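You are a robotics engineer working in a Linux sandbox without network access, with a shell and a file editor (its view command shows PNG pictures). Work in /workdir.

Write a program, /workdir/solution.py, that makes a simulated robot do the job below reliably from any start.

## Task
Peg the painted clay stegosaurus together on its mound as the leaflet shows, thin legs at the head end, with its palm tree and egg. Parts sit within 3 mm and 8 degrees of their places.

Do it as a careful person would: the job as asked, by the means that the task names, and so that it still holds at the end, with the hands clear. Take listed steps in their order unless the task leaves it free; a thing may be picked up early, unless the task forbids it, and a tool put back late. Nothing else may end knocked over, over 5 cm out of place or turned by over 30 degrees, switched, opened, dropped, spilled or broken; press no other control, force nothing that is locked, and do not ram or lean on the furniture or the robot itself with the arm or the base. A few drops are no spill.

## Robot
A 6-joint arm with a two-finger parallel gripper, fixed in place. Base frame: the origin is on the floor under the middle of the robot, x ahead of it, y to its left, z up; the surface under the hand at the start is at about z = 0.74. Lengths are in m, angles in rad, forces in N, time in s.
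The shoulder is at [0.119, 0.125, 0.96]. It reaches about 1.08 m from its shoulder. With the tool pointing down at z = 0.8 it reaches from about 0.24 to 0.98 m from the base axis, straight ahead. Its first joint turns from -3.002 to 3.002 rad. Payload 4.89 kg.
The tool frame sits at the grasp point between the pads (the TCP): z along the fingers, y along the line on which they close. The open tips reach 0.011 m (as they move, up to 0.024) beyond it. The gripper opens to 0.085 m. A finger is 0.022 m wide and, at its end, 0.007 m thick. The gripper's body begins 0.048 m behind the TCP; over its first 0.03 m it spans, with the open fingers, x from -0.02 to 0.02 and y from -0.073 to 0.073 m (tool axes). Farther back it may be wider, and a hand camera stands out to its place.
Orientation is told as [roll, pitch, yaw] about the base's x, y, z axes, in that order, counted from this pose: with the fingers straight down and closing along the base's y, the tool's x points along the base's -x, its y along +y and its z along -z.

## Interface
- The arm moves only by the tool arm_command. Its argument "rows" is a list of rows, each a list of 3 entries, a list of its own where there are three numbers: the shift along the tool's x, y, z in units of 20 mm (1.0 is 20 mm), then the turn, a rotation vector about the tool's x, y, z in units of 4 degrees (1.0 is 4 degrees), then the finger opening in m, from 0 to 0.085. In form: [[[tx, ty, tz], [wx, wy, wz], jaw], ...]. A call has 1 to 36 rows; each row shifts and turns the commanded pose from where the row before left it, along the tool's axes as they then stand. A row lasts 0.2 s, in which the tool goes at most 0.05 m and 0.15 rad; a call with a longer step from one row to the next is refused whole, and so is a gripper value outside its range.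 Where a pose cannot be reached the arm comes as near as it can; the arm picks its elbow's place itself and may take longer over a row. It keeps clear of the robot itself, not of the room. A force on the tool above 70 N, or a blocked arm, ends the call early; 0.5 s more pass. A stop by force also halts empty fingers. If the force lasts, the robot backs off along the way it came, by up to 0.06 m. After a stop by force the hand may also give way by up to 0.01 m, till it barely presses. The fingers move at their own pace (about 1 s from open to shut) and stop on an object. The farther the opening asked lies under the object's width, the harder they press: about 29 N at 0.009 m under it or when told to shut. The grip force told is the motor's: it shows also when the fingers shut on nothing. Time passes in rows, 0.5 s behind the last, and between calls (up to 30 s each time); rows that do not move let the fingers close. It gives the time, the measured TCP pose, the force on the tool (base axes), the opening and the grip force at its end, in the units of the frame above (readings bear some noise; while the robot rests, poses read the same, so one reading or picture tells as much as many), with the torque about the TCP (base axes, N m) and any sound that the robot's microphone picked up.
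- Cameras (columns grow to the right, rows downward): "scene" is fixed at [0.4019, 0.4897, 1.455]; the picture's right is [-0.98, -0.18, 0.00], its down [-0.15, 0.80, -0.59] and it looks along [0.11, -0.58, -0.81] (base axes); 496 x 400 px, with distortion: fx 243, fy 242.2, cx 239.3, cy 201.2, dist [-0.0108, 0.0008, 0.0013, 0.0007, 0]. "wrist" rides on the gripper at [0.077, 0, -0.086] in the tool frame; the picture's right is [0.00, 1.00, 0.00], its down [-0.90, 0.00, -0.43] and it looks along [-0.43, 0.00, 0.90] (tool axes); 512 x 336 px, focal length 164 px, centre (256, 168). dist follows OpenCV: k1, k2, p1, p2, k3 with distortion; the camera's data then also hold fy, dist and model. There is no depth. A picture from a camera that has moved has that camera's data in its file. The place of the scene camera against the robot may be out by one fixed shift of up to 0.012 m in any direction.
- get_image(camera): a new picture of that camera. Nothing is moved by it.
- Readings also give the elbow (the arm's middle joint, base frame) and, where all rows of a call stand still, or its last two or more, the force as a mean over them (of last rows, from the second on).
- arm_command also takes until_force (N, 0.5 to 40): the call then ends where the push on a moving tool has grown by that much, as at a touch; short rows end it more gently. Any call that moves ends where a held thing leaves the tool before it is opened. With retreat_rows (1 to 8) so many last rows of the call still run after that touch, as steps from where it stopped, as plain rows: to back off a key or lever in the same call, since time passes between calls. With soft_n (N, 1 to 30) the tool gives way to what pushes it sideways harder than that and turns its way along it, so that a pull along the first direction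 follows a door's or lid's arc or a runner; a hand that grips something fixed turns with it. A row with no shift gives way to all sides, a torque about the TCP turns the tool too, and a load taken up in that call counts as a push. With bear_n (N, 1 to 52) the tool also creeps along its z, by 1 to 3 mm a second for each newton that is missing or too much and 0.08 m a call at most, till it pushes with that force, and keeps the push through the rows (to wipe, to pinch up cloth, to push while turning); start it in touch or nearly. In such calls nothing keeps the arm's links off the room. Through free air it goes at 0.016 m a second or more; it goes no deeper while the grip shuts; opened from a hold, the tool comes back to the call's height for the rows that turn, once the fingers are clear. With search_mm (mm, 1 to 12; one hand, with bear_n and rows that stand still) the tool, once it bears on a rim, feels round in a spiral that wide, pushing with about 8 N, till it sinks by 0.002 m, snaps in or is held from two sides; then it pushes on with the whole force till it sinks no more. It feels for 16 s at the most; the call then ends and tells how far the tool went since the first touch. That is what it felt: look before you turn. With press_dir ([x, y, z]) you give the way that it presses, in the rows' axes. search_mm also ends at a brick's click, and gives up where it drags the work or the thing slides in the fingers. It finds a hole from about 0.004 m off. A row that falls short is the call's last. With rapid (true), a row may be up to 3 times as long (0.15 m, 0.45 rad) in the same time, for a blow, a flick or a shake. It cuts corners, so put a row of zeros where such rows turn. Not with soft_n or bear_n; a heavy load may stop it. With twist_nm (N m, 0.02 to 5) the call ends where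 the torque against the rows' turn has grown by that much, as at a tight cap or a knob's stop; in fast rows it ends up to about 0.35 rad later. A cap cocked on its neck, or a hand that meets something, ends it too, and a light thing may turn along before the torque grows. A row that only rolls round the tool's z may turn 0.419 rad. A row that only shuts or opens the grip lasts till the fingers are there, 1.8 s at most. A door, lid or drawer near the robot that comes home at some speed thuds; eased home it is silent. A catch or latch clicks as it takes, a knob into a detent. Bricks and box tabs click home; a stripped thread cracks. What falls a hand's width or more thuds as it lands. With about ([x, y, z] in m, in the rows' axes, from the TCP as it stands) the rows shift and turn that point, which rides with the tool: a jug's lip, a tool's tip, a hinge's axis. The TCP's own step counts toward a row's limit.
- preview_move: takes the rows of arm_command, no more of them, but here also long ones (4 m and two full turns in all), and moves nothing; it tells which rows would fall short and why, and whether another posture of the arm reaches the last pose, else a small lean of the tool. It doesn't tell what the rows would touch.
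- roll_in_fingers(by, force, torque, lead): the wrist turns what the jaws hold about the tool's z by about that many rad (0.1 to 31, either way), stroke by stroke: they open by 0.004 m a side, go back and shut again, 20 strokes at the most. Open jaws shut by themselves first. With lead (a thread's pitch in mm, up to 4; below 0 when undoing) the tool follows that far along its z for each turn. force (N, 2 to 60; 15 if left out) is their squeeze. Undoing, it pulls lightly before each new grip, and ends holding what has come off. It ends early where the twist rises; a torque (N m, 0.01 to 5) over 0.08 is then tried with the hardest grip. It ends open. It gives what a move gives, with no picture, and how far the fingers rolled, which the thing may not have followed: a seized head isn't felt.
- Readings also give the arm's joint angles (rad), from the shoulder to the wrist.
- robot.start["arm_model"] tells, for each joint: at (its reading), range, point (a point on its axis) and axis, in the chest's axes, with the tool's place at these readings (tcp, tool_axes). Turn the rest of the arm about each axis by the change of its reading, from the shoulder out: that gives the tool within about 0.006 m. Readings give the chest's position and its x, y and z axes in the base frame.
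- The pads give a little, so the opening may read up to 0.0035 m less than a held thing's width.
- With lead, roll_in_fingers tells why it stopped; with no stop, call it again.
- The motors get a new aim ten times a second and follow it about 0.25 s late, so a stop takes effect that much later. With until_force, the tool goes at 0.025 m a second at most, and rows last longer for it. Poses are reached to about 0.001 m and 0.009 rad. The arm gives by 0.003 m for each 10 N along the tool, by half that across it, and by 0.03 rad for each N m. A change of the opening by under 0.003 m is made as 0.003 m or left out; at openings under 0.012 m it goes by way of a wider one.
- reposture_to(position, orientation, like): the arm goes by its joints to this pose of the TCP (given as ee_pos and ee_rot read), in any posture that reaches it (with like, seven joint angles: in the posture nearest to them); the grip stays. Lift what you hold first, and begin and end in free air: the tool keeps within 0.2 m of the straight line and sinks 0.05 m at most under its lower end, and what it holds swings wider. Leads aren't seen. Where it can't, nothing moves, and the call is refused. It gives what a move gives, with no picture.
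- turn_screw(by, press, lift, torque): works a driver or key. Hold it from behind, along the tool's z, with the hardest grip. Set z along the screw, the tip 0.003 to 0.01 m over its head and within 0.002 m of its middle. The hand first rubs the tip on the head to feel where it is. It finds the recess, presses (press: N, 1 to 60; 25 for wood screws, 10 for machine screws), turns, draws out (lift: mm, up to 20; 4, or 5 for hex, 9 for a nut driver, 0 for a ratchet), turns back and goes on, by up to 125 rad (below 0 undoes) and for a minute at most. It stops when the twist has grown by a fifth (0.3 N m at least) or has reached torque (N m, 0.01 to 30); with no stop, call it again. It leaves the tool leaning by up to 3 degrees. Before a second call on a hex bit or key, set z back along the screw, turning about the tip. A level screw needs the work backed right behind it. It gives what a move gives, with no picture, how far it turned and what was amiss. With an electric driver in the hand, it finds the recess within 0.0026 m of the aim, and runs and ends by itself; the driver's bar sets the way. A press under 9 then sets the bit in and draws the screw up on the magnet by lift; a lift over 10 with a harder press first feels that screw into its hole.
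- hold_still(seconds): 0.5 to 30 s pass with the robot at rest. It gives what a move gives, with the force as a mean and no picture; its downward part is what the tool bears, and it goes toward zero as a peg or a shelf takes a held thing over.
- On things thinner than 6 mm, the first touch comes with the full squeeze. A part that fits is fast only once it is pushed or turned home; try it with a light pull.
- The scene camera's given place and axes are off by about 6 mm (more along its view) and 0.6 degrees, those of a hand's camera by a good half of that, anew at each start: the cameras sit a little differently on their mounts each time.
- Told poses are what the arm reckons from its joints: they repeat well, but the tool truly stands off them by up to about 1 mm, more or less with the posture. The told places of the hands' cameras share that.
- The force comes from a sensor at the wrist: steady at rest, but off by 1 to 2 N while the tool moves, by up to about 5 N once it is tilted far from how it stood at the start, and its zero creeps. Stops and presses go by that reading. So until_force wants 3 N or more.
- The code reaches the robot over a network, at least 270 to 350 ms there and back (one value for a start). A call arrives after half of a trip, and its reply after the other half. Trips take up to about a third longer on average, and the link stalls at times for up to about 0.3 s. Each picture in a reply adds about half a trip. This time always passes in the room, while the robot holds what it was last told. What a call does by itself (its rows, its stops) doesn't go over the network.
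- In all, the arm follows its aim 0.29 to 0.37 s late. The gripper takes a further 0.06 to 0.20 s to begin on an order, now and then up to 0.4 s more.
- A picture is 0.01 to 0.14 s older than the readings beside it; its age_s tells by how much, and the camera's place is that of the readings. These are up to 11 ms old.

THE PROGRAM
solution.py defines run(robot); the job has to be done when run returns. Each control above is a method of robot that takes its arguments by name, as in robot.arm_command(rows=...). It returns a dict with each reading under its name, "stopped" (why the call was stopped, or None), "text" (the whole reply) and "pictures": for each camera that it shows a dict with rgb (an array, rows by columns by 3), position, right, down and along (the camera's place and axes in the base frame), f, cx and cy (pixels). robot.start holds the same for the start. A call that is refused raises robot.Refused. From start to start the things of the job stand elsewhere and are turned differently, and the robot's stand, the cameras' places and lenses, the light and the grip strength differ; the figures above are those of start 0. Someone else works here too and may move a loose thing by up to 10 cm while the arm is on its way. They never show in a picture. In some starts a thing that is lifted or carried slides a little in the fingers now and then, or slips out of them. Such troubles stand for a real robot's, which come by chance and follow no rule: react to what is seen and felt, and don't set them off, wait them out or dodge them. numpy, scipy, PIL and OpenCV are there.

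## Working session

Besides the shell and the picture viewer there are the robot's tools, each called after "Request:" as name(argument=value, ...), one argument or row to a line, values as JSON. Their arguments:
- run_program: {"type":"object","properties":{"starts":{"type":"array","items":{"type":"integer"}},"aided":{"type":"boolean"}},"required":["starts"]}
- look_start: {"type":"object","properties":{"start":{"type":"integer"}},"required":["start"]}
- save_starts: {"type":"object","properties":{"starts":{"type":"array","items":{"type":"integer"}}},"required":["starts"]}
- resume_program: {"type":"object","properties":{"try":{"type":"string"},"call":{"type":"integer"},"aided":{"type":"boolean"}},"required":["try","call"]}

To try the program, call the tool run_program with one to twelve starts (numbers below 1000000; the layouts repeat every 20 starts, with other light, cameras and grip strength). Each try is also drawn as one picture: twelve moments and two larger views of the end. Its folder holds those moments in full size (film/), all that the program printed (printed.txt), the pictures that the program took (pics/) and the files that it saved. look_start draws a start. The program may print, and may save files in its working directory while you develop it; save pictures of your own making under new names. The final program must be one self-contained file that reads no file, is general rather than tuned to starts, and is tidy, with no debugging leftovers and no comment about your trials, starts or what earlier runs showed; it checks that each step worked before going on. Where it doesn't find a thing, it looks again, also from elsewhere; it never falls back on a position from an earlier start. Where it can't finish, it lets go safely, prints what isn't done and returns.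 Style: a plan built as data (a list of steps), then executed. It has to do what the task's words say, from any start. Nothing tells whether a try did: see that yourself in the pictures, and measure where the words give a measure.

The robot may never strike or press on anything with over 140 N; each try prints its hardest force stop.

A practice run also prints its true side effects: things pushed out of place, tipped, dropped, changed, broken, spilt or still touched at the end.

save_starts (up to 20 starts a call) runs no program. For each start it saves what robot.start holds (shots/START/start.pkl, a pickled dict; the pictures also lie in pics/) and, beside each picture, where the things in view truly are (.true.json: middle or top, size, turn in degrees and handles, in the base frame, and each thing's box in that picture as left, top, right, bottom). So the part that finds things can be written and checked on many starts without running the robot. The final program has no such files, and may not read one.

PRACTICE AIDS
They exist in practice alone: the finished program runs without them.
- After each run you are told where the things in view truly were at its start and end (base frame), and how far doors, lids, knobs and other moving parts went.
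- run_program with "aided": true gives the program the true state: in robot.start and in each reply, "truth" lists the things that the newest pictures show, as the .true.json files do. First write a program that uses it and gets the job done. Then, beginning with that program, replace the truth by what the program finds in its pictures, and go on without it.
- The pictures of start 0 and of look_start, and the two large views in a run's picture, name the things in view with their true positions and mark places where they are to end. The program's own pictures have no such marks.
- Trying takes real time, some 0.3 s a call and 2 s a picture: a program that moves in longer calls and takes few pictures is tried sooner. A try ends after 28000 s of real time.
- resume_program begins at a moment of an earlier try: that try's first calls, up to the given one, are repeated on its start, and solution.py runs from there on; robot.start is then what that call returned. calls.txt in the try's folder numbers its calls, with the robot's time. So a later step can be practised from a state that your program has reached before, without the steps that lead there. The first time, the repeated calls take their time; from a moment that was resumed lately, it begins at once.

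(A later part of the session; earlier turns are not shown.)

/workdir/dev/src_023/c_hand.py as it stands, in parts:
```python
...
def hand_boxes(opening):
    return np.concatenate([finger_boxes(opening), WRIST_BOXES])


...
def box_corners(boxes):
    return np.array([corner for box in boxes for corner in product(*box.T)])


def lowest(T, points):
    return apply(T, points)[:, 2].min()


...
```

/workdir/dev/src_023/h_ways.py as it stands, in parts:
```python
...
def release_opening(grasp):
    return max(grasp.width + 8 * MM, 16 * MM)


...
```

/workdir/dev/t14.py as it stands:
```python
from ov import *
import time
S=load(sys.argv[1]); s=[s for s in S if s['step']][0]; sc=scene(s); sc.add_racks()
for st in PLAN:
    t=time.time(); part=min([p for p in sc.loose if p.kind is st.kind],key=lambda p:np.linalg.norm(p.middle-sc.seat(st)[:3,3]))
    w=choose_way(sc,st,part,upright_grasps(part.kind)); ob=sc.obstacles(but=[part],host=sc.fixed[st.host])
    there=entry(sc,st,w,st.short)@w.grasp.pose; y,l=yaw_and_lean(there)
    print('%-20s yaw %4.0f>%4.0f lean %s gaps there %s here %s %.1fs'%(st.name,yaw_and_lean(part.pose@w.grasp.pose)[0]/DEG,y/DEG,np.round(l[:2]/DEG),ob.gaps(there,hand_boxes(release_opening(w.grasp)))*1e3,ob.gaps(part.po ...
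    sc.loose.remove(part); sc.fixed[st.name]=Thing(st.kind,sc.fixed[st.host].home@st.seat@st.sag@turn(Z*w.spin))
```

```bash
cd /workdir && cat src/h_ways.py src/i_peg.py
```

```text
# ---------------------------------------------------------------------------------------------
# Choosing how to hold a part
# ---------------------------------------------------------------------------------------------

# The tool's pose on a part, the part's point between the pads, and its width there.
Grasp = namedtuple("Grasp", "pose point width")

# A way to do a step: the grasp, the part's turn on its seat, and its skew on entering.
Way = namedtuple("Way", "grasp spin skew")


def pick_opening(grasp):
    return min(grasp.width + 15 * MM, WIDE_OPEN)


def release_opening(grasp):
    return max(grasp.width + 8 * MM, 16 * MM)


def crowding(gaps):
    """What it costs to have the hand this near to things and to the ground."""
    if gaps.min() < 0.5 * MM:
        return np.inf
    return np.maximum(np.array([5.5, 2.5]) - gaps / MM, 0) @ (0.7, 1.5)


def upright_grasps(kind):
    """Grasps of a standing part, each with a cost: upright and central ones are cheapest.

    The camera has to look at a peg that sticks out sideways.
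    """
    yaws = np.arange(0, 360, {0: 15, 8: 45}.get(kind.symmetry, 180)) * DEG
    pegs = [piece.points.mean(0) for piece in kind.pieces if piece.paint == "peg"]
    for yaw, pitch, slide, higher in product(yaws, (0, -8, 8, -16, 16, -24, 24), (0, -3, 3), (0, 1.5)):
        tool = (tool_pose(kind.grip_point + Z * higher * MM, yaw, pitch * DEG)
                @ pose((slide * MM, 0, kind.overlap - tip_reach(kind.width))))
        if not kind.rolls or all((peg - kind.grip_point) @ tool[:3, 0] > 0 for peg in pegs):
            yield abs(pitch) / 8 + abs(slide) / 3 + higher / 2, Grasp(tool, kind.grip_point, kind.width)


def entry(scene, step, way, left):
    """The part's pose on its way in, with this much left to go."""
    skew = way.skew * ramp(left, step.depth - 7 * MM, step.depth - 2 * MM)
    return scene.seat(step) @ pose(-step.way * left) @ turn(Z * skew, step.tip) @ turn(Z * way.spin)


def choose_skew(scene, step):
    """The least skew with which a part passes its neighbours on a level way in."""
    if not step.level:
        return 0.0
    points = scene.obstacles(host=scene.fixed[step.host]).points

    def gap(skew):
        poses = [entry(scene, step, Way(None, 0.0, skew), left) for left in np.linspace(0, step.hover, 10)]
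        return min(min(step.kind.gap(apply(inverse(T), points)) for T in poses), 3 * MM)

    return max(np.array([0, 3, -3, 6, -6, 8, -8]) * DEG, key=gap)


def choose_way(scene, step, part, grasps, spins=None):
    """The cheapest grasp that leaves the hand room both where the part is and where it goes; None if none does."""
    kind, seat = step.kind, scene.seat(step)
    obstacles = scene.obstacles(but=[part], host=scene.fixed[step.host])
    if spins is None:
        count = kind.symmetry or (4 if part.standing else 12)
        spins = np.arange(count) * 2 * np.pi / count + (0 if kind.symmetry else heading(inverse(seat) @ part.pose))
    options = []
    for (cost, grasp), spin in product(grasps, spins):
        there, here = seat @ pose(-step.way * step.short) @ turn(Z * spin) @ grasp.pose, part.pose @ grasp.pose
        (yaw, lean), (first_yaw, _) = yaw_and_lean(there), yaw_and_lean(here)
        if max(abs(yaw), abs(first_yaw)) < MAX_YAW and np.linalg.norm(lean) < MAX_LEAN:
            cost += (3 if part.standing else 0.3) * abs(yaw - first_yaw) + 0.3 * abs(yaw) + 0.01 * yaw
            cost += 0.8 * abs(np.sin(2 * (yaw - heading(seat)))) + 8 * ramp(np.linalg.norm(lean), 0.5, 1.1) ** 2
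            options.append((cost, grasp, spin, here, there))
    least, best = np.inf, None
    for cost, grasp, spin, here, there in sorted(options, key=lambda option: option[0]):
        if cost > least:
            break
        if reachable(here) and reachable(there):
            total = cost + crowding(obstacles.gaps(there, hand_boxes(release_opening(grasp))))
            if total < least:
                total += crowding(obstacles.gaps(here, hand_boxes(pick_opening(grasp))))
            if total < least:
                least, best = total, Way(grasp, spin, 0.0)
    return best


# ---------------------------------------------------------------------------------------------
# Choosing how to set a fallen part upright
# ---------------------------------------------------------------------------------------------

# How far a lying part's grip point may lie inside the pads, in mm from their tips and from their lower sides.
INSETS = [(6, 11), (4, 11), (4, 7), (4, 4), (2.7, 11), (2.7, 2.7), (2, 11), (2, 2), (1.5, 1.5)]


def holds(kind):
    """Where the fingers can close on a part: a cost, the point between them, their line and the width."""
    axis = X if kind.rolls else Z
    angles = np.arange(0, 360, 15 if kind.rolls else {0: 15, 2: 90, 8: 45}[kind.symmetry]) * DEG
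    alongs = (0, -0.3, 0.3) if kind.radius > 0.035 else (0, -0.9) if kind.symmetry == 2 else [0]
    for along, angle in product(alongs, angles):
        ring = kind.skin[abs((kind.skin - kind.grip_point) @ axis - along * kind.radius) < 4.5 * MM]
        closing = apply(turn(axis * angle), Y)
        reach = ring @ closing
        near, far = ring[reach < reach.min() + 0.5 * MM].mean(0), ring[reach > reach.max() - 0.5 * MM].mean(0)
        askew = abs((far - near) @ np.cross(axis, closing)) if kind.rolls else 0.0
        if askew < 9 * MM:
            yield 3 * abs(along) + askew / (4 * MM), (near + far) / 2, closing, np.ptp(reach)
    if kind.stand and kind.radius < 0.035:
        for closing in (Z, -Z):
            yield 8, kind.middle, closing, np.ptp(kind.points[:, 2])


def low_grasps(scene, part):
    """Grasps of a part that lies any way up, as deep as the ground lets the fingers go, each with a cost."""
    obstacles = scene.obstacles(but=[part])
    pitches = range(-20, 21, 10) if part.kind.rolls else range(-60, 61, 5)
    for (cost, point, closing, width), pitch in product(holds(part.kind), pitches):
        across = part.pose[:3, :3] @ closing
        if abs(across[2]) > 0.55:
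            continue
        down = -unit(Z - across * across[2])
        aimed = pose(apply(part.pose, point), np.c_[np.cross(across, down), across, down]) @ turn(Y * pitch * DEG)
        boxes = np.concatenate([hand_boxes(pick_opening(Grasp(None, point, width))), finger_boxes(width)])
        for tip, side in INSETS if reachable(aimed) else []:
            tool = aimed @ pose((np.sign(aimed[2, 0]) * (11 - side) * MM, 0, tip * MM - tip_reach(width)))
            if (side == 11 or abs(pitch) > 15) and obstacles.gaps(tool, boxes).min() > 0.8 * MM:
                yield (cost + (pitch / 30) ** 2 + 8 * across[2] ** 2 + 6 / tip + 2 / side,
                       Grasp(inverse(part.pose) @ tool, point, width))
                break


def free_places(scene, part):
    """Places on the board with much room around them, the best first."""
    points = np.vstack([apply(thing.pose, thing.kind.skin[::4]) for thing in scene.things(but=[part])])
    places = scene.board.points[10::20, 10::20].reshape(-1, 3)
    to_edge = (scene.board.half_size - abs(apply(inverse(scene.board.frame), places)[:, :2])).min(1)
    room = np.minimum(np.linalg.norm(places[:, None, :2] - points[:, :2], axis=2).min(1), to_edge + 0.01)
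    merit = np.minimum(room, part.kind.radius + 0.04) - 0.03 * np.linalg.norm(places - ARM_BASE, axis=1)
    return [places[index] for index in np.argsort(-merit)[:12] if room[index] > 0.6 * part.kind.radius]


def needs_rolling(part):
    return part.kind in (HEAD, TAIL) and abs(roll_of(part.pose)) > 40 * DEG


def rests(scene, part, grasps, yaw):
    """Grasps, each with a pose on the board at which to leave the part; yaw is the heading that is wanted.

    It is left as upright as the hand allows, flat if it stands only in a hole, and as it lay if it has to be rolled.
    """
    kind, options = part.kind, []
    wanted = roll_of(part.pose) if needs_rolling(part) else 0.0
    for (cost, grasp), angle in product(grasps, np.arange(-175, 181, 5) * DEG):
        closing = grasp.pose[:3, 1]
        T = turn(X * angle) if kind.rolls else turn(swing(closing, X)) @ turn(closing * angle)
        steepness = -(T @ grasp.pose)[2, 2]
        if steepness > np.cos(MAX_LEAN):
            foot, middle = lowest(T, kind.points), apply(T, kind.middle)
            fall = max(foot - lowest(T @ grasp.pose, box_corners(hand_boxes(release_opening(grasp)))) + MM, 0)
            miss = (middle[2] - foot) / (0.5 * MM) if kind.stand else abs(angle - wanted) / (4 * DEG)
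            T = shifted(T, -middle * (1, 1, 0) + Z * (fall - foot))
            options.append((cost + miss + fall / (3 * MM) - steepness, grasp, T))
    obstacles, places = scene.obstacles(but=[part]), free_places(scene, part)
    for _, grasp, T in sorted(options, key=lambda option: option[0])[:30]:
        for turned, place in product((0, 45, -45, 90, -90, 180), places):
            rest = flat_pose(*place, yaw + turned * DEG) @ T
            over = shifted(rest @ grasp.pose, Z * 8 * MM)
            held = Thing(kind, inverse(grasp.pose))
            if reachable(over) and obstacles.gaps(over, hand_boxes(release_opening(grasp)), held).min() > 7 * MM:
                yield grasp, rest


def choose_stroke(scene, part):
    """Where the shut fingers begin and end a stroke that rolls a head or tail toward its belly; None without room."""
    kind, roll = part.kind, roll_of(part.pose)
    middle, radius = apply(part.pose, kind.grip_point), kind.width / 2
    if not needs_rolling(part) or abs(middle[2] - radius - scene.floor) > 6 * MM:
        return None
    obstacles = scene.obstacles(but=[part])
    for sign in (-np.sign(roll), np.sign(roll))[:2 if abs(roll) > 160 * DEG else 1]:
        way = sign * unit(np.cross(part.pose[:3, 0], Z))
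        yaw = (np.arctan2(way[1], way[0]) + np.pi / 2) % np.pi - np.pi / 2
        start = tool_pose(middle - way * 8 * MM + Z * (radius + tip_reach(0)), yaw)
        end = shifted(start, way * 2 * radius * min(abs(roll), 70 * DEG))
        rolled = [shifted(part.pose, way * share * (radius * abs(roll) + 5 * MM) + Z * 5 * MM) for share in (0.5, 1)]
        if all(reachable(tool) and scene.board.holds(apply(T, kind.middle), -0.02)
               and obstacles.gaps(tool, hand_boxes(0), Thing(kind, inverse(tool) @ T)).min() > 2 * MM
               for tool, T in zip((start, end), rolled)):
            return start, end
    return None


def shove_starts(part, way):
    """Poses of the shut fingers behind a part that is to be pushed this way, each with its gap to the part."""
    skin, left = apply(part.pose, part.kind.skin), np.cross(Z, way)
    along, across = (skin - part.middle) @ way, (skin - part.middle) @ left
    for lean, aside, quarter, behind in product((0, 15, 30), (0, -9, 9), (np.pi / 2, 0), (11, 15, 19)):
        yaw = (np.arctan2(way[1], way[0]) + quarter + np.pi / 2) % np.pi - np.pi / 2
        tool = turn(left * lean * DEG) @ tool_pose(Z * tip_reach(0), yaw)
        back = along[abs(across - aside * MM) < 11 * MM].min()
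        tool = shifted(tool, part.middle + way * (back - behind * MM) + left * aside * MM)
        height = skin[:, 2].min() + 2.5 * MM - lowest(tool, box_corners(finger_boxes(0)))
        yield shifted(tool, Z * height), (behind - 9) * MM


def choose_shove(scene, part):
    """Where the shut fingers begin and end a push that takes a hemmed-in part to more room; None if none does."""
    kind, shares = part.kind, np.linspace(0, 1, 6)
    others, everything = scene.obstacles(but=[part]), scene.obstacles()
    points = np.vstack([others.points, others.ground_points])
    points = points[points[:, 2] > lowest(part.pose, kind.points) + 2 * MM]

    def crowd(shift):
        return np.exp(-np.linalg.norm((points - part.middle - shift)[:, :2], axis=1) / 0.02).sum()

    def slides_freely(shift):
        gaps = [kind.gap(apply(inverse(part.pose), points - shift * share)) for share in shares]
        levels = scene.ground_level(part.middle + np.outer(shares, shift), -kind.radius)
        return min(gaps) > min(gaps[0], 0) - MM and np.ptp(levels) == 0

    shifts = [apply(turn(Z * angle * DEG), X * length) for angle in range(0, 360, 15) for length in (0.025, 0.05)]
    for shift in sorted(shifts, key=crowd):
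        if crowd(shift) < 0.9 * crowd(0) and slides_freely(shift):
            for start, gap in shove_starts(part, unit(shift)):
                tools = [shifted(start, (shift + unit(shift) * gap) * share) for share in shares]
                if everything.gaps(start, hand_boxes(0)).min() > 1.5 * MM and all(
                        reachable(tool) and others.gaps(tool, hand_boxes(0)).min() > MM for tool in tools):
                    return start, tools[-1]
    return None
# ---------------------------------------------------------------------------------------------
# Putting a peg in its hole
# ---------------------------------------------------------------------------------------------

FAST, CARRY, SLOW = 0.04, 0.03, 0.005
TOUCH, LEAD_IN = 3.0, 5.0

# Where to try next, in mm across the way in, when a peg meets the rim of its hole.
SEARCH = [(0, 0), (0, 0), (1.4, 0), (-1.4, 0), (0, 1.3), (0, -1.3), (2.8, 0), (-2.8, 0),
          (1.4, 1.3), (-1.4, 1.3), (1.4, -1.3), (-1.4, -1.3)]


class Pegging:
    """One go at a hole with the held part. Its progress is told as the way that is left to the seat."""

    def __init__(self, arm, scene, held, step, way, offset=(0, 0)):
        self.arm, self.scene, self.held, self.step, self.way = arm, scene, held, step, way
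        self.inward = scene.seat(step)[:3, :3] @ step.way
        first = Z if step.level else unit(np.cross(arm.pose[:3, 1], self.inward))
        self.shift = (offset[0] * first + offset[1] * np.cross(self.inward, first)) * MM
        self.tip, self.nudge, self.free = apply(held.pose, step.tip), np.zeros(6), arm.force
        self.bearable = 2.0 if step.level else 1.0 if 0 < step.short < 3 * MM else np.inf

    def tool(self, left):
        return shifted(entry(self.scene, self.step, self.way, left), self.shift) @ inverse(self.held.pose)

    def left(self):
        return (apply(self.tool(0), self.tip) - apply(self.arm.pose, self.tip)) @ self.inward

    def resistance(self):
        return (self.free - self.arm.force) @ self.inward

    def advance(self, lefts, force, pace=4 * MM):
        return self.arm.feel([nudged(self.tool(left), self.nudge) for left in lefts], force, pace)

    def line_up(self):
        """Bring the peg's tip onto the hole's axis, just before the mouth; False if it met something."""
        going = True
        for left in self.step.depth + np.array((4.4, 3.3, 2.2) if self.step.level else (6.5, 4.3, 2.2)) * MM:
            going = going and self.advance([left], TOUCH)
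            correction = whole_steps(self.arm.pose, self.tool(left), self.tip, self.inward)
            self.nudge += correction
            self.nudge[:3] += self.inward * np.round((self.left() - left) / GRID) * GRID * going
            if not correction.any():
                break
        self.free = self.arm.force
        return going

    def enter(self):
        """True once the tip has passed the mouth."""
        depth = self.step.depth
        if self.line_up():
            self.advance([depth + MM, depth - 2 * MM, depth - 4.5 * MM], LEAD_IN, 3 * MM)
        return self.left() < depth - 2.5 * MM and self.resistance() < self.bearable

    def drive_home(self):
        """True once the part is felt to be home, or is so near that it drops there when it is let go."""
        step = self.step
        obstacles = self.scene.obstacles(host=self.scene.fixed[step.host])
        room = obstacles.gaps(self.tool(step.short), hand_boxes(release_opening(self.way.grasp)))[1]
        cramped = room < 0.5 * MM and not step.level
        stop = max(2 * MM, step.short + (2 * MM - room if cramped else 0))
        self.advance([np.clip(step.depth - 7 * MM, stop, max(self.left(), stop)), stop], LEAD_IN)
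        if self.left() > stop + 2.5 * MM:
            return False
        if cramped or step.short:
            return self.resistance() < self.bearable
        for beyond in (1.5, 3, 4.5):
            if not self.advance([-beyond * MM], LEAD_IN, 2 * MM) or self.resistance() > 1.8:
                return self.left() < min(4.5 * MM, step.depth - 4 * MM)
        return False

    def back_out(self):
        lefts = [left for left in (self.step.depth - 7 * MM, self.step.depth - 2 * MM) if left > self.left()]
        self.arm.follow([(nudged(self.tool(left), self.nudge), SLOW) for left in lefts + [self.step.hover]])
```

```bash
cd /workdir && cat src/j_job.py; cat dev/hooks.py
```

```text
# ---------------------------------------------------------------------------------------------
# The job
# ---------------------------------------------------------------------------------------------

OVERVIEWS = [(0.65, 0.1, 1.06), (0.72, 0.1, 1.12), (0.55, -0.2, 1.1), (0.55, 0.4, 1.1)]
CEILING = 1.1
TRAVEL_GAP = 12 * MM
PROUD = 2.2 * MM
TRIES, JAMS = 16, 3


class Unfinished(Exception):
    """The job cannot go on."""


class Retry(Exception):
    """This try at a step has failed."""


def clear_of(thing, tool, opening):
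    """The tool's pose once the finger tips have slid off the thing."""
    out = way_out(tool)
    tips = (apply(tool, box_corners(finger_boxes(opening))) @ out).min()
    return shifted(tool, out * ((apply(thing.pose, thing.kind.points) @ out).max() - tips + TRAVEL_GAP))


class Job:
    """Carries out the plan.

    held: the part in the hand, with its pose on the tool. grasp: how it is held. taken: that part as it stood before.
    lost_at: where a part was last known that has to be found again. jams: how often a peg would not go in.
    """

    def __init__(self, robot):
        self.arm = Arm(robot)
        self.scene = self.held = self.grasp = self.taken = self.lost_at = None
        self.jams = 0

    # Moving about

    def travel(self, goal, opening=None, first=()):
        """Go up, across at the lowest clear height, and down; first are legs to begin with."""
        arm = self.arm
        start = first[-1][0] if first else arm.aim
        boxes = hand_boxes(arm.width)
        if opening is not None:
            arm.jaw = opening
            boxes = np.concatenate([boxes, finger_boxes(opening)])
        obstacles = self.scene.obstacles()
        length, angle = separation(start, goal)
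        height = max(start[2, 3], goal[2, 3])
        for T in between(start, goal, np.linspace(0, 1, int(max(length / 0.01, angle / 0.12)) + 2)):
            while height < CEILING and obstacles.gaps(at_height(T, height), boxes, self.held).min() < TRAVEL_GAP:
                height += 5 * MM
        up, over = (within_reach(at_height(T, height)) for T in (start, goal))
        legs = [(up, 0.02), (over, CARRY if self.held else FAST), (goal, 0.015)]
        if not arm.follow(list(first) + legs):
            arm.follow([], rest=4)
            self.check_hold()
            self.rise(0.03)
            raise Retry("the arm was stopped on its way")

    def rise(self, height):
        self.arm.follow([(shifted(self.arm.aim, Z * height), 0.012)])

    def look(self):
        view = self.arm.look()
        if self.held:
            view.held = [Thing(self.held.kind, view.tool @ self.held.pose)]
        return view

    def look_at(self, point, yaw=0.0, pitch=0.0, distance=0.1):
        """A picture with the point before the open fingers, from farther off if the hand needs the room.

        The angles are in degrees; with no yaw the camera looks across the board.
        """
        obstacles, boxes = self.scene.obstacles(), hand_boxes(WIDE_OPEN)
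        tool = tool_pose(point, heading(self.scene.board.frame) + yaw * DEG, pitch * DEG) @ pose((-0.025, 0, -distance))
        while tool[2, 3] < CEILING and (obstacles.gaps(tool, boxes).min() < TRAVEL_GAP + 5 * MM
                                        or lowest(tool, box_corners(boxes)) < self.scene.unknown_height()):
            tool = tool @ pose(-Z * 0.01)
        self.travel(within_reach(tool), WIDE_OPEN)
        return self.look()

    # Looking things over

    def scan(self, height):
        """Pictures of the whole board, from this height over it."""
        board = self.scene.board
        ends = np.linspace(-1, 1, 5) * (board.half_size[1] - 0.08)
        places = [apply(board.frame, (0.025, y, height)) for y in ends]
        if np.linalg.norm(places[-1] - self.arm.pose[:3, 3]) < np.linalg.norm(places[0] - self.arm.pose[:3, 3]):
            places.reverse()
        views = []
        for place in places:
            self.travel(tool_pose(place, heading(board.frame)), WIDE_OPEN)
            views.append(self.look())
        return views

    def find_board(self):
        self.arm.jaw = WIDE_OPEN
        for place in OVERVIEWS:
            self.arm.follow([(at_height(self.arm.aim, place[2]), FAST), (tool_pose(place), FAST)])
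            view = self.look()
            board = find_board(view)
            if board:
                self.arm.camera.tint = wood_tint(view, board)
                return board
        raise Unfinished("the board was not found")

    def survey(self):
        """Find the board, the mound and the parts, and calibrate the camera on the mound."""
        scene = self.scene = Scene(self.find_board())
        views = []
        for height, least in [(0.19, 0.05), (0.16, 0.07), (0.23, 0.06)]:
            views += self.scan(height)
            sightings = [(find_mound(view, scene.floor + MOUND_HEIGHT), view) for view in views]
            sightings = [(T, view) for T, view in sightings if T is not None]
            if not sightings:
                continue
            T, _ = min(sightings, key=lambda item: np.linalg.norm(item[0][:3, 3] - item[1].eye[:3, 3]))
            scene.fixed["mound"] = Thing(MOUND, T)
            scene.add_standing(views)
            close = [self.look_at(T[:3, 3], yaw, pitch, least + more)
                     for yaw, pitch, more in [(90, 0, 0), (90, -20, 0.06), (0, -25, 0.04), (0, 0, 0),
                                              (-90, -20, 0.06), (-90, 0, 0)]]
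            T, misfit = calibrate(self.arm.camera, close + views, T)
            if misfit < 0.5:
                scene.board.frame[2, 3] = T[2, 3] - MOUND_HEIGHT
                scene.loose, scene.fixed = [], {"mound": Thing(MOUND, T)}
                scene.add_standing(views + close)
                self.seek()
                scene.add_racks()
                return
        raise Unfinished("the mound was not made out")

    def seek(self):
        """Look for the missing parts: where one was lost, then all over, and closely wherever their paint shows."""
        scene, lost_at, self.lost_at = self.scene, self.lost_at, None
        for height in (None, 0.19, 0.16):
            if not scene.missing() or height is None and lost_at is None:
                continue
            views = self.scan(height) if height else self.look_around(lost_at, 0.12)
            for kind in scene.missing():
                for place in scene.suspects(kind, views)[:4 if height else 2]:
                    if kind in scene.missing():
                        near = not height and np.linalg.norm((place - lost_at)[:2]) < 0.035
                        score, part = scene.make_out(kind, views if near else self.look_around(place, 0.1), place)
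                        if score > GOOD_LIKENESS:
                            scene.loose.append(part)

    def look_around(self, point, distance):
        return [self.look_at(point, yaw, -10, distance) for yaw in (-60, 0, 60)]

    # Taking and leaving a part

    def forget(self, part, why):
        self.lost_at = part.middle
        raise Retry(f"the {part.kind.name} {why}")

    def remeasure(self, part):
        """Measure a part anew from where the hand is; False if it is no longer there."""
        view = self.look()
        alone = self.scene.measure(part, [view], 1.5)
        if alone.support < SOME_SUPPORT:
            return False
        if np.linalg.norm(apply(alone.pose, part.kind.middle) - part.middle) > 2.5 * MM:
            part.pose, part.views = alone.pose, []
        part.views.append(view)
        part.pose = self.scene.measure(part, part.views, 1, REACHES[1:]).pose
        self.scene.settle(part)
        return True

    def go_down(self, part, grasp):
        """Bring the open fingers round a part; False if they met something, or the part has gone."""
        arm, target = self.arm, part.pose @ grasp.pose
        out, above = way_out(target), clear_of(part, target, grasp.width)
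        if not self.scene.lies(part):
            return arm.feel([shifted(above, -out * 5 * MM), target], TOUCH + 1) and self.remeasure(part)
        if not arm.feel([shifted(above, -out * 5 * MM), shifted(target, out * 4 * MM)], TOUCH + 1):
            return False
        if arm.feel([shifted(target, -out * 2 * MM)], TOUCH, MM):
            return arm.follow([(target, SLOW)])
        tips = [lowest(arm.pose, box_corners(finger_boxes(width))) for width in (arm.width, grasp.width)]
        return arm.follow([(shifted(arm.aim, out * (max(tips[0] - tips[1], 0) + 1.3 * MM)), SLOW)])

    def close_on(self, part, grasp):
        """Go down to the part and grip it; False, with the hand clear again, if that fails."""
        arm = self.arm
        self.travel(clear_of(part, part.pose @ grasp.pose, grasp.width), pick_opening(grasp))
        if not self.remeasure(part):
            return False
        if self.go_down(part, grasp):
            closing = arm.pose[:3, 1]
            aside = (part.pose @ grasp.pose - arm.pose)[:3, 3] @ closing * closing
            if np.linalg.norm(aside) > 0.6 * GRID:
                arm.follow([(shifted(arm.aim, np.round(aside / GRID) * GRID), SLOW)])
            self.grasp = grasp
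            arm.grip(grasp.width - 10 * MM)
            if self.grips():
                in_hand = inverse(arm.pose) @ part.pose
                in_hand[1, 3] -= apply(in_hand, grasp.point)[1]
                self.held, self.taken = Thing(part.kind, in_hand, standing=part.standing), part
                return True
            arm.grip(pick_opening(grasp))
        arm.follow([(clear_of(part, arm.aim, grasp.width), 0.012)])
        return False

    def pick(self, part, grasp):
        """Take a loose part; gives the first leg of the way up."""
        taken = self.close_on(part, grasp)
        self.scene.loose.remove(part)
        if not taken:
            self.forget(part, "was not where it had been seen")
        return shifted(self.arm.aim, Z * (part.kind.sunk + 4 * MM)), SLOW

    def grips(self):
        return abs(self.arm.width - self.grasp.width) < (3.5 + 0.04 * self.grasp.width / MM) * MM

    def check_hold(self):
        if self.held and not self.grips():
            kind, self.held = self.held.kind, None
            self.forget(Thing(kind, pose((*self.arm.pose[:2, 3], self.scene.floor))), "slipped out")

    def let_go(self):
        """Open the fingers and slide them off the part, which is given as it was left."""
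        arm = self.arm
        part, self.held = Thing(self.held.kind, arm.pose @ self.held.pose), None
        arm.grip(release_opening(self.grasp))
        arm.follow([(clear_of(part, arm.aim, self.grasp.width), 0.012)])
        return part

    def set_down(self, T, first=()):
        """Lower the held part to this pose till it or the hand touches, and leave it there to be found again."""
        arm, held = self.arm, self.held
        goal = T @ inverse(held.pose)
        self.travel(shifted(goal, Z * (held.kind.sunk + 15 * MM)), first=first)
        hand, opened = (lowest(goal, box_corners(hand_boxes(width))) for width in (arm.width, release_opening(self.grasp)))
        foot = min(hand, lowest(T, held.kind.points))
        goal = shifted(goal, -Z * np.clip(foot - self.scene.floor, 0, 0.02))
        arm.follow([(shifted(goal, Z * 4 * MM), 4 * MM), (shifted(goal, -Z * 4 * MM), MM)], until_force=TOUCH)
        self.rise(max(foot - opened + 2 * MM, 0))
        self.lost_at = self.let_go().middle

    def put_back(self):
        """Leave the held part where it was taken from."""
        scene, taken = self.scene, self.taken
        for slot in scene.free_slots(taken)[:1] if taken.standing and taken.kind.stand else []:
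            on_seat = inverse(scene.seat(slot)) @ taken.pose
            if np.linalg.norm(on_seat[:3, 3]) < 5 * MM and self.peg(slot, Way(self.grasp, heading(on_seat), 0.0)):
                self.lost_at = taken.middle
                return
        self.set_down(taken.pose)

    # A part that has fallen

    def sweep(self, part, start, end, press, force):
        """Move a part with the shut fingers: they come down till they touch, press this much, and go to the end."""
        arm = self.arm
        self.travel(shifted(start, Z * 0.02), 0.0)
        arm.follow([(shifted(start, Z * 6 * MM), 4 * MM), (shifted(start, -Z * 5 * MM), MM)], until_force=TOUCH)
        level = shifted(arm.aim, -Z * press)
        arm.follow([(level, MM), (at_height(end, level[2, 3]), 2 * MM)], until_force=force)
        arm.follow([(shifted(arm.aim, Z * 8 * MM), MM), (shifted(arm.aim, Z * 0.03), 0.012)])
        self.scene.loose.remove(part)
        self.lost_at = part.middle + (end - start)[:3, 3] / 2

    def way_to_rack(self, part):
        """A free hole of a rack and a way to stand a lying part in it; None if there is no room for that."""
        grasps = list(low_grasps(self.scene, part))
        ways = ((slot, choose_way(self.scene, slot, part, grasps)) for slot in self.scene.free_slots(part))
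        return next(((slot, way) for slot, way in ways if way), None)

    def set_upright(self, step, part):
        """Bring a part nearer to standing free: roll it over, stand it in a rack, or lay it where there is room."""
        scene, kind = self.scene, part.kind
        stroke = choose_stroke(scene, part)
        if stroke:
            return self.sweep(part, *stroke, press=4 * MM, force=25)
        racking = self.way_to_rack(part) if kind.stand else None
        if racking:
            slot, way = racking
            self.lost_at = scene.seat(slot)[:3, 3] + Z * kind.middle[2]
            return self.peg(slot, way, [self.pick(part, way.grasp)])

        def helps(option):
            laid = Thing(kind, option[1])
            return self.way_to_rack(laid) if kind.stand else not needs_rolling(laid) or choose_stroke(scene, laid)

        scene.loose.remove(part)
        options = list(islice(rests(scene, part, low_grasps(scene, part), heading(scene.seat(step))), 0, 60, 5))
        grasp, rest = next(chain(filter(helps, options), options), (None, None))
        scene.loose.append(part)
        if grasp:
            return self.set_down(rest, [self.pick(part, grasp)])
        shove = choose_shove(scene, part)
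        if shove:
            return self.sweep(part, *shove, press=-1.5 * MM, force=TOUCH + 1)
        raise Unfinished(f"there is no room for the hand at the {step.name}")

    # One step

    def sight(self, step):
        """Measure the part in the hand and its host, in one picture; False if the host is not to be seen."""
        view = self.arm.look()
        self.held.pose = fit_held(self.held, view)
        view.held = [Thing(self.held.kind, view.tool @ self.held.pose)]
        return self.scene.measure_host(step, [view]) or self.scene.find_host(step, [view])

    def peg(self, step, way, first=()):
        """Carry the held part to its hole, put it in and let go; False, with the part still held, if it won't go in."""
        self.travel(entry(self.scene, step, way, step.hover) @ inverse(self.held.pose), first=first)
        for offset in SEARCH:
            self.check_hold()
            if not self.sight(step):
                break
            pegging = Pegging(self.arm, self.scene, self.held, step, way, offset)
            if pegging.enter() and pegging.drive_home():
                self.let_go()
                return True
            pegging.back_out()
        return False

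    def push_on(self, step):
        """Take hold of a part that stands out of its hole, and drive it home."""
        scene, part = self.scene, self.scene.fixed[step.name]
        way = choose_way(scene, step, part, upright_grasps(part.kind), [heading(inverse(scene.seat(step)) @ part.pose)])
        if way and self.close_on(part, way.grasp):
            del scene.fixed[step.name]
            Pegging(self.arm, scene, self.held, step, way).drive_home()
            scene.fixed[step.name] = part
            self.let_go()

    def confirm(self, step, views):
        """Check by eye that a part is home. In doubt it is looked at from the side, and pushed on if it stands out."""
        part = self.scene.fixed[step.name]
        out = self.scene.stand_off(step, views)
        for attempt in range(3):
            if out is not None and out < PROUD:
                return True
            if attempt:
                self.push_on(step)
            part.views = [self.look_at(part.middle, yaw, -30, 0.06) for yaw in (-35, 35)]
            out = self.scene.stand_off(step, part.views)
            if out is None:
                del self.scene.fixed[step.name]
                self.forget(part, "did not stay")
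        return out < PROUD

    def attempt(self, step):
        """Do a step, or else what has to come first: find its part, and set that upright."""
        scene = self.scene
        if self.held:
            self.put_back()
        if self.lost_at is not None or step.kind not in [part.kind for part in scene.loose]:
            self.seek()
        parts = [part for part in scene.loose if part.kind is step.kind]
        if not parts:
            raise Unfinished(f"the {step.name} was not found")
        part = min(parts, key=lambda part: (part.standing, np.linalg.norm(part.middle - scene.seat(step)[:3, 3])))
        way = choose_way(scene, step, part, upright_grasps(part.kind)) if part.standing else None
        if way is None:
            self.set_upright(step, part)
            return
        lift = self.pick(part, way.grasp)
        if not self.peg(step, way._replace(skew=choose_skew(scene, step)), [lift]):
            self.jams += 1
            raise Retry(f"the {step.name} would not go in")
        seat = scene.fixed[step.host].home @ step.seat @ step.sag @ turn(Z * way.spin)
        scene.fixed[step.name] = Thing(step.kind, seat)
        self.confirm(step, [self.look()])

    def carry_out(self, step):
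        self.jams = 0
        for _ in range(TRIES):
            if step.name in self.scene.fixed or self.jams == JAMS:
                break
            try:
                self.attempt(step)
            except Retry as trouble:
                print(f"{step.name}: {trouble}")
        if step.name not in self.scene.fixed:
            raise Unfinished(f"the {step.name} could not be put in place")

    # The end

    def inspect(self):
        """Look the finished model over from the side; gives the steps whose parts are not home.

        The body hides the legs, but stands at its height only if they are home.
        """
        middle = self.scene.fixed["body"].middle
        views = [self.look_at(middle + shift * self.scene.board.frame[:3, 1], yaw, -35, 0.06)
                 for shift, yaw in [(-0.09, 25), (0, 0), (0.06, -25)]]
        amiss = []
        for step in (step for step in PLAN if step.kind not in (THIN_LEG, THICK_LEG)):
            try:
                if step.host not in self.scene.fixed or not self.confirm(step, views):
                    amiss.append(step)
            except Retry as trouble:
                print(f"{step.name}: {trouble}")
                amiss.append(step)
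        return amiss

    def withdraw(self):
        """Put back what is still held, and take the hand up out of the way."""
        if self.held:
            try:
                self.put_back()
            except Retry:
                self.arm.feel([at_height(self.arm.aim, self.scene.floor)], TOUCH)
                if self.held:
                    self.let_go()
        self.arm.follow([(at_height(self.arm.aim, max(self.arm.pose[2, 3], 1.0)), 0.02)])


def run(robot):
    job, amiss = Job(robot), []
    try:
        job.survey()
        for _ in range(2):
            for step in PLAN:
                job.carry_out(step)
            amiss = job.inspect()
            if all(step.name in job.scene.fixed for step in PLAN):
                break
    except (Unfinished, Retry, robot.Refused) as trouble:
        print(f"Stopped: {trouble}.")
    job.withdraw()
    undone = [step.name for step in PLAN if step in amiss or not job.scene or step.name not in job.scene.fixed]
    print("Not done: " + ", ".join(undone) if undone else "The stegosaurus is complete.")


# ======================= dev hooks (never in the final program) =======================
import pickle, time, sys, traceback
np.set_printoptions(precision=2, suppress=True, linewidth=220)
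LOG = open('log.txt', 'w'); SHOTS = []; ST = {'job': None, 'step': ''}
def log(*a):
    print(*a, file=LOG); LOG.flush()
_print = print
def print(*a, **k):
    _print(*a, **k)
    if not k: log('PRINT', *a)
def ps(T):
    return '%s rv%s' % (np.round(T[:3, 3] * 1e3, 1), np.round(rotvec(T) / DEG, 1))
def now():
    return '%6.1f' % ST['job'].arm.reading['time']
_fit = fit
def fit(kind, guess, views, spread, *a, **k):
    r = _fit(kind, guess, views, spread, *a, **k)
    who = [f.name for f in traceback.extract_stack()[-4:-1]]
    if ('candidates' not in who or r.support > .35) and 'find_host' not in who and 'fitted' not in who and not ST.get('quiet'):
        c = kind.grip_point
        log('   fit', who[-2:], kind.name, 'hand' if k.get('in_hand') else '', 'v', [v.n for v in views], 'sup %.2f n %d err %.2f' % r[1:],
            'd', np.round((apply(r.pose, c) - apply(guess, c)) * 1e3, 2), np.round(rotvec(r.pose @ inverse(guess)) / DEG, 1), 'at', np.round(apply(r.pose, kind.middle) * 1e3, 1), 'hd %.1f' % (heading(r.pose) / DEG))
    return r
_look = Arm.look
def look(self):
    got = self.robot.get_image(camera='wrist'); pic = got['pictures']['wrist']
    v = View(pic, self.camera, self.width); v.n = len(SHOTS); j = ST['job']
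    sc = j.scene
    SHOTS.append(dict(pic=pic, w=self.width, ee=self.pose, step=ST['step'], who=[f.name for f in traceback.extract_stack()[-4:-1]], truth=got.get('truth'), time=self.reading['time'],
        held=j.held and (j.held.kind.name, j.held.pose.copy()), cam=(self.camera.mount, self.camera.error, self.camera.tint),
        scene=sc and dict(board=(sc.board.frame.copy(), sc.board.half_size), loose=[(t.kind.name, t.pose.copy()) for t in sc.loose], placed={n: (t.kind.name, t.pose.copy()) for n, t in sc.fixed.items()})))
    tr = ''
    if got.get('truth') and ST['step']:
        key = ST['kind'].name.split()[-1]; p = self.pose[:3, 3]
        c = [t for t in got['truth'] if key in t['name']]
        if c:
            t = min(c, key=lambda t: np.linalg.norm(np.array(t['centre']) - p)); tr = 'TRUTH %s %s yaw %s tilt %s' % (t['name'], t['centre'], t['yaw'], t['tilt'])
    log(now(), 'look', v.n, tr)
    return v
Arm.look = look
_follow = Arm.follow
def follow(self, legs, rest=1, **o):
    ok = _follow(self, legs, rest, **o); who = [f.name for f in traceback.extract_stack()[-3:-1]]
    y, l = yaw_and_lean(self.pose)
    log(now(), '/'.join(who), np.round(self.pose[:3, 3] * 1e3, 1), 'yaw %.0f' % (y / DEG), 'lean', np.round(l[:2] / DEG, 1), 'e', np.round((self.pose - (legs[-1][0] if legs else self.aim))[:3, 3] * 1e3, 1), 'F', self.force, 'w %.1f' % (self.width * 1e3),
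        '' if ok else 'STOP ' + str(self.reading['stopped'])[:40 if ST.setdefault('n', []).append(1) or len(ST['n']) > 1 else 400], self.reading.get('sound') or self.reading.get('sounds') or '')
    return ok
Arm.follow = follow
_carry = Job.carry_out
def carry_out(self, step):
    ST['step'] = step.name; ST['kind'] = step.kind; log('=====', step.name, 'cpu %.1f' % time.process_time())
    if step.name == STOP_AT: raise Unfinished('dev stop')
    _carry(self, step)
Job.carry_out = carry_out
_init = Job.__init__
def init(self, robot):
    ST['job'] = self; _init(self, robot)
Job.__init__ = init
_cal = calibrate
def calibrate(camera, views, mound):
    T, e = _cal(camera, views, mound)
    log('calibrated', None if T is None else ps(T), e, ps(camera.error), 'tint', camera.tint); return T, e
_way = choose_way
def choose_way(*a, **k):
    w = _way(*a, **k); log('   way', w and (ps(w.grasp.pose @ DOWN), 'w %.0f' % (w.grasp.width / MM), 'spin %.0f' % (w.spin / DEG))); return w
_off = Scene.stand_off
def stand_off(self, step, views):
    r = _off(self, step, views); log('   OFF', step.name, len(views), None if r is None else round(r * 1e3, 1)); return r
Scene.stand_off = stand_off
_insp = Job.inspect
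def inspect(self):
    log('===== inspect'); ST['step'] = ''; return _insp(self)
Job.inspect = inspect
_ws = whole_steps
def whole_steps(tool, goal, point, inward):
    n = _ws(tool, goal, point, inward); log('   tip miss', np.round((apply(goal, point) - apply(tool, point)) * 1e3, 2), 'steps', np.round(n[:3] / GRID), np.round(n[3:] / NOTCH)); return n
Job.whole_steps = None
def truth_of(thing, T):
    tr = SHOTS[-1]['truth']
    if not tr: return ''
    key = thing.kind.name.split()[-1]; m = apply(T, thing.kind.middle)
    c = [t for t in tr if key in t['name'] and not (key == 'tail' and 'spike' in t['name'])]
    if not c: return ''
    t = min(c, key=lambda t: np.linalg.norm(np.array(t['centre']) - m))
    return '%s true-believed %s yaw %s (%.1f) tilt %s (%.1f)' % (key, np.round((np.array(t['centre']) - m) * 1e3, 1), t['yaw'], heading(T) / DEG, t['tilt'], angle_between(T[:3, 2], Z) / DEG)
_sight = Job.sight
def sight(self, step):
    ok = _sight(self, step); h = self.held; host = self.scene.fixed[step.host]; tool = self.arm.pose
    log('   SIGHT', truth_of(h, tool @ h.pose), '| as gripped', truth_of(h, tool @ h.home).split('believed')[-1].split('yaw')[0], '|', truth_of(host, host.pose), '' if ok else 'HOST LOST')
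    return ok
Job.sight = sight
_run = run
def run(robot):
    try:
        _run(robot)
    except Exception:
        log(traceback.format_exc()); _print(traceback.format_exc())
    finally:
        log('cpu %.1f' % time.process_time())
        pickle.dump(SHOTS, open('shots.pkl', 'wb'))
_mo = Scene.make_out
def make_out(self, kind, views, near):
    ST['quiet'] = True; t = time.process_time()
    s, p = _mo(self, kind, views, near); ST['quiet'] = False
    log('   MADE OUT', kind.name, 'near', np.round(near * 1e3), 'score %.2f' % s, p and (np.round(p.middle * 1e3), 'roll %.0f' % (roll_of(p.pose) / DEG), 'standing' if p.standing else '', truth_of(p, p.pose)), 'cpu %.0f' % (time.process_time() - t)); return s, p
Scene.make_out = make_out
for _name in ('sweep', 'set_down', 'put_back', 'push_on', 'set_upright', 'seek'):
    def _wrap(f, name=_name):
        def g(self, *a, **k):
            log('  >>', name.upper(), 'cpu %.0f' % time.process_time()); return f(self, *a, **k)
        return g
    setattr(Job, _name, _wrap(getattr(Job, _name)))
```

```bash
cd /workdir && cat dev/ed.py && python - <<'E'
import re
p='src/j_job.py'
s=open(p).read()
old="""        hand, opened = (lowest(goal, box_corners(hand_boxes(width))) for width in (arm.width, release_opening(self.grasp)))
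"""
new="""        widths = arm.width, release_opening(self.grasp)
        hand, opened = (lowest(goal, box_corners(hand_boxes(width))) for width in widths)
"""
assert old in s
open(p,'w').write(s.replace(old,new))
E
bash dev/build.sh dev && awk 'length>120{print FILENAME": "FNR}' src/*.py; cd dev && OMP_NUM_THREADS=1 timeout 500 python t14.py 015_start36 | tail -25
```

```text
def sub(f,a,b):
    f='/workdir/'+f; s=open(f).read(); assert a in s,(f,a); open(f,'w').write(s.replace(a,b))
def cut(f,a,b,new):
    f='/workdir/'+f; s=open(f).read(); i=s.index(a); j=s.index(b,i) if b else len(s); open(f,'w').write(s[:i]+new+s[j:])
2181 solution.py
front right leg      yaw   -0>  -0 lean [0. 0.] gaps there [20.   6.4] here [6.01 7.11] 0.8s skew 0
hind right leg       yaw    0>   0 lean [0. 0.] gaps there [12.62  6.62] here [30.31  7.33] 0.8s skew 0
front left leg       yaw    0>   0 lean [0. 0.] gaps there [14.51  6.4 ] here [6.05 6.9 ] 0.9s skew 0
hind left leg        yaw   -0>  -0 lean [0. 0.] gaps there [12.62  6.62] here [20.   7.4] 0.8s skew 0
body                 yaw  -90> -90 lean [0. 0.] gaps there [20.12 20.  ] here [36.77 15.83] 0.0s skew 0
head                 yaw   90>  90 lean [0. 0.] gaps there [50.56 14.76] here [35.05  4.31] 0.0s skew 0
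tail                 yaw  -90> -90 lean [0. 0.] gaps there [50.47 16.58] here [20.    3.82] 0.0s skew 6
front yellow plate   yaw  -90> -90 lean [0. 0.] gaps there [20.    3.17] here [26.42 11.45] 0.1s skew 0
front orange plate   yaw  -91> -90 lean [0. 0.] gaps there [7.63 9.45] here [32.31 10.08] 0.0s skew 0
red plate            yaw  -90> -90 lean [0. 0.] gaps there [ 6.86 10.6 ] here [ 4.8  10.16] 0.1s skew 0
hind orange plate    yaw  -90> -90 lean [0. 0.] gaps there [5.94 9.45] here [29.9  10.17] 0.0s skew 0
hind yellow plate    yaw  -90> -90 lean [0. 0.] gaps there [5.61 3.17] here [34.8  11.62] 0.1s skew 0
inner tail spike     yaw  -90> -90 lean [0. 8.] gaps there [33.24  6.13] here [20.   4.5] 1.2s skew 0
outer tail spike     yaw  -90> -90 lean [ 0. -1.] gaps there [10.82  6.26] here [42.05  4.39] 0.8s skew 0
egg                  yaw  -15> -15 lean [  0. -16.] gaps there [5.3  2.51] here [32.84  2.93] 3.4s skew 0
palm trunk           yaw    0>   0 lean [0. 0.] gaps there [13.57 20.  ] here [ 7.25 20.  ] 0.7s skew 0
palm crown           yaw   -0>   0 lean [0. 0.] gaps there [28.98 25.74] here [31.3   8.36] 0.5s skew 0
```

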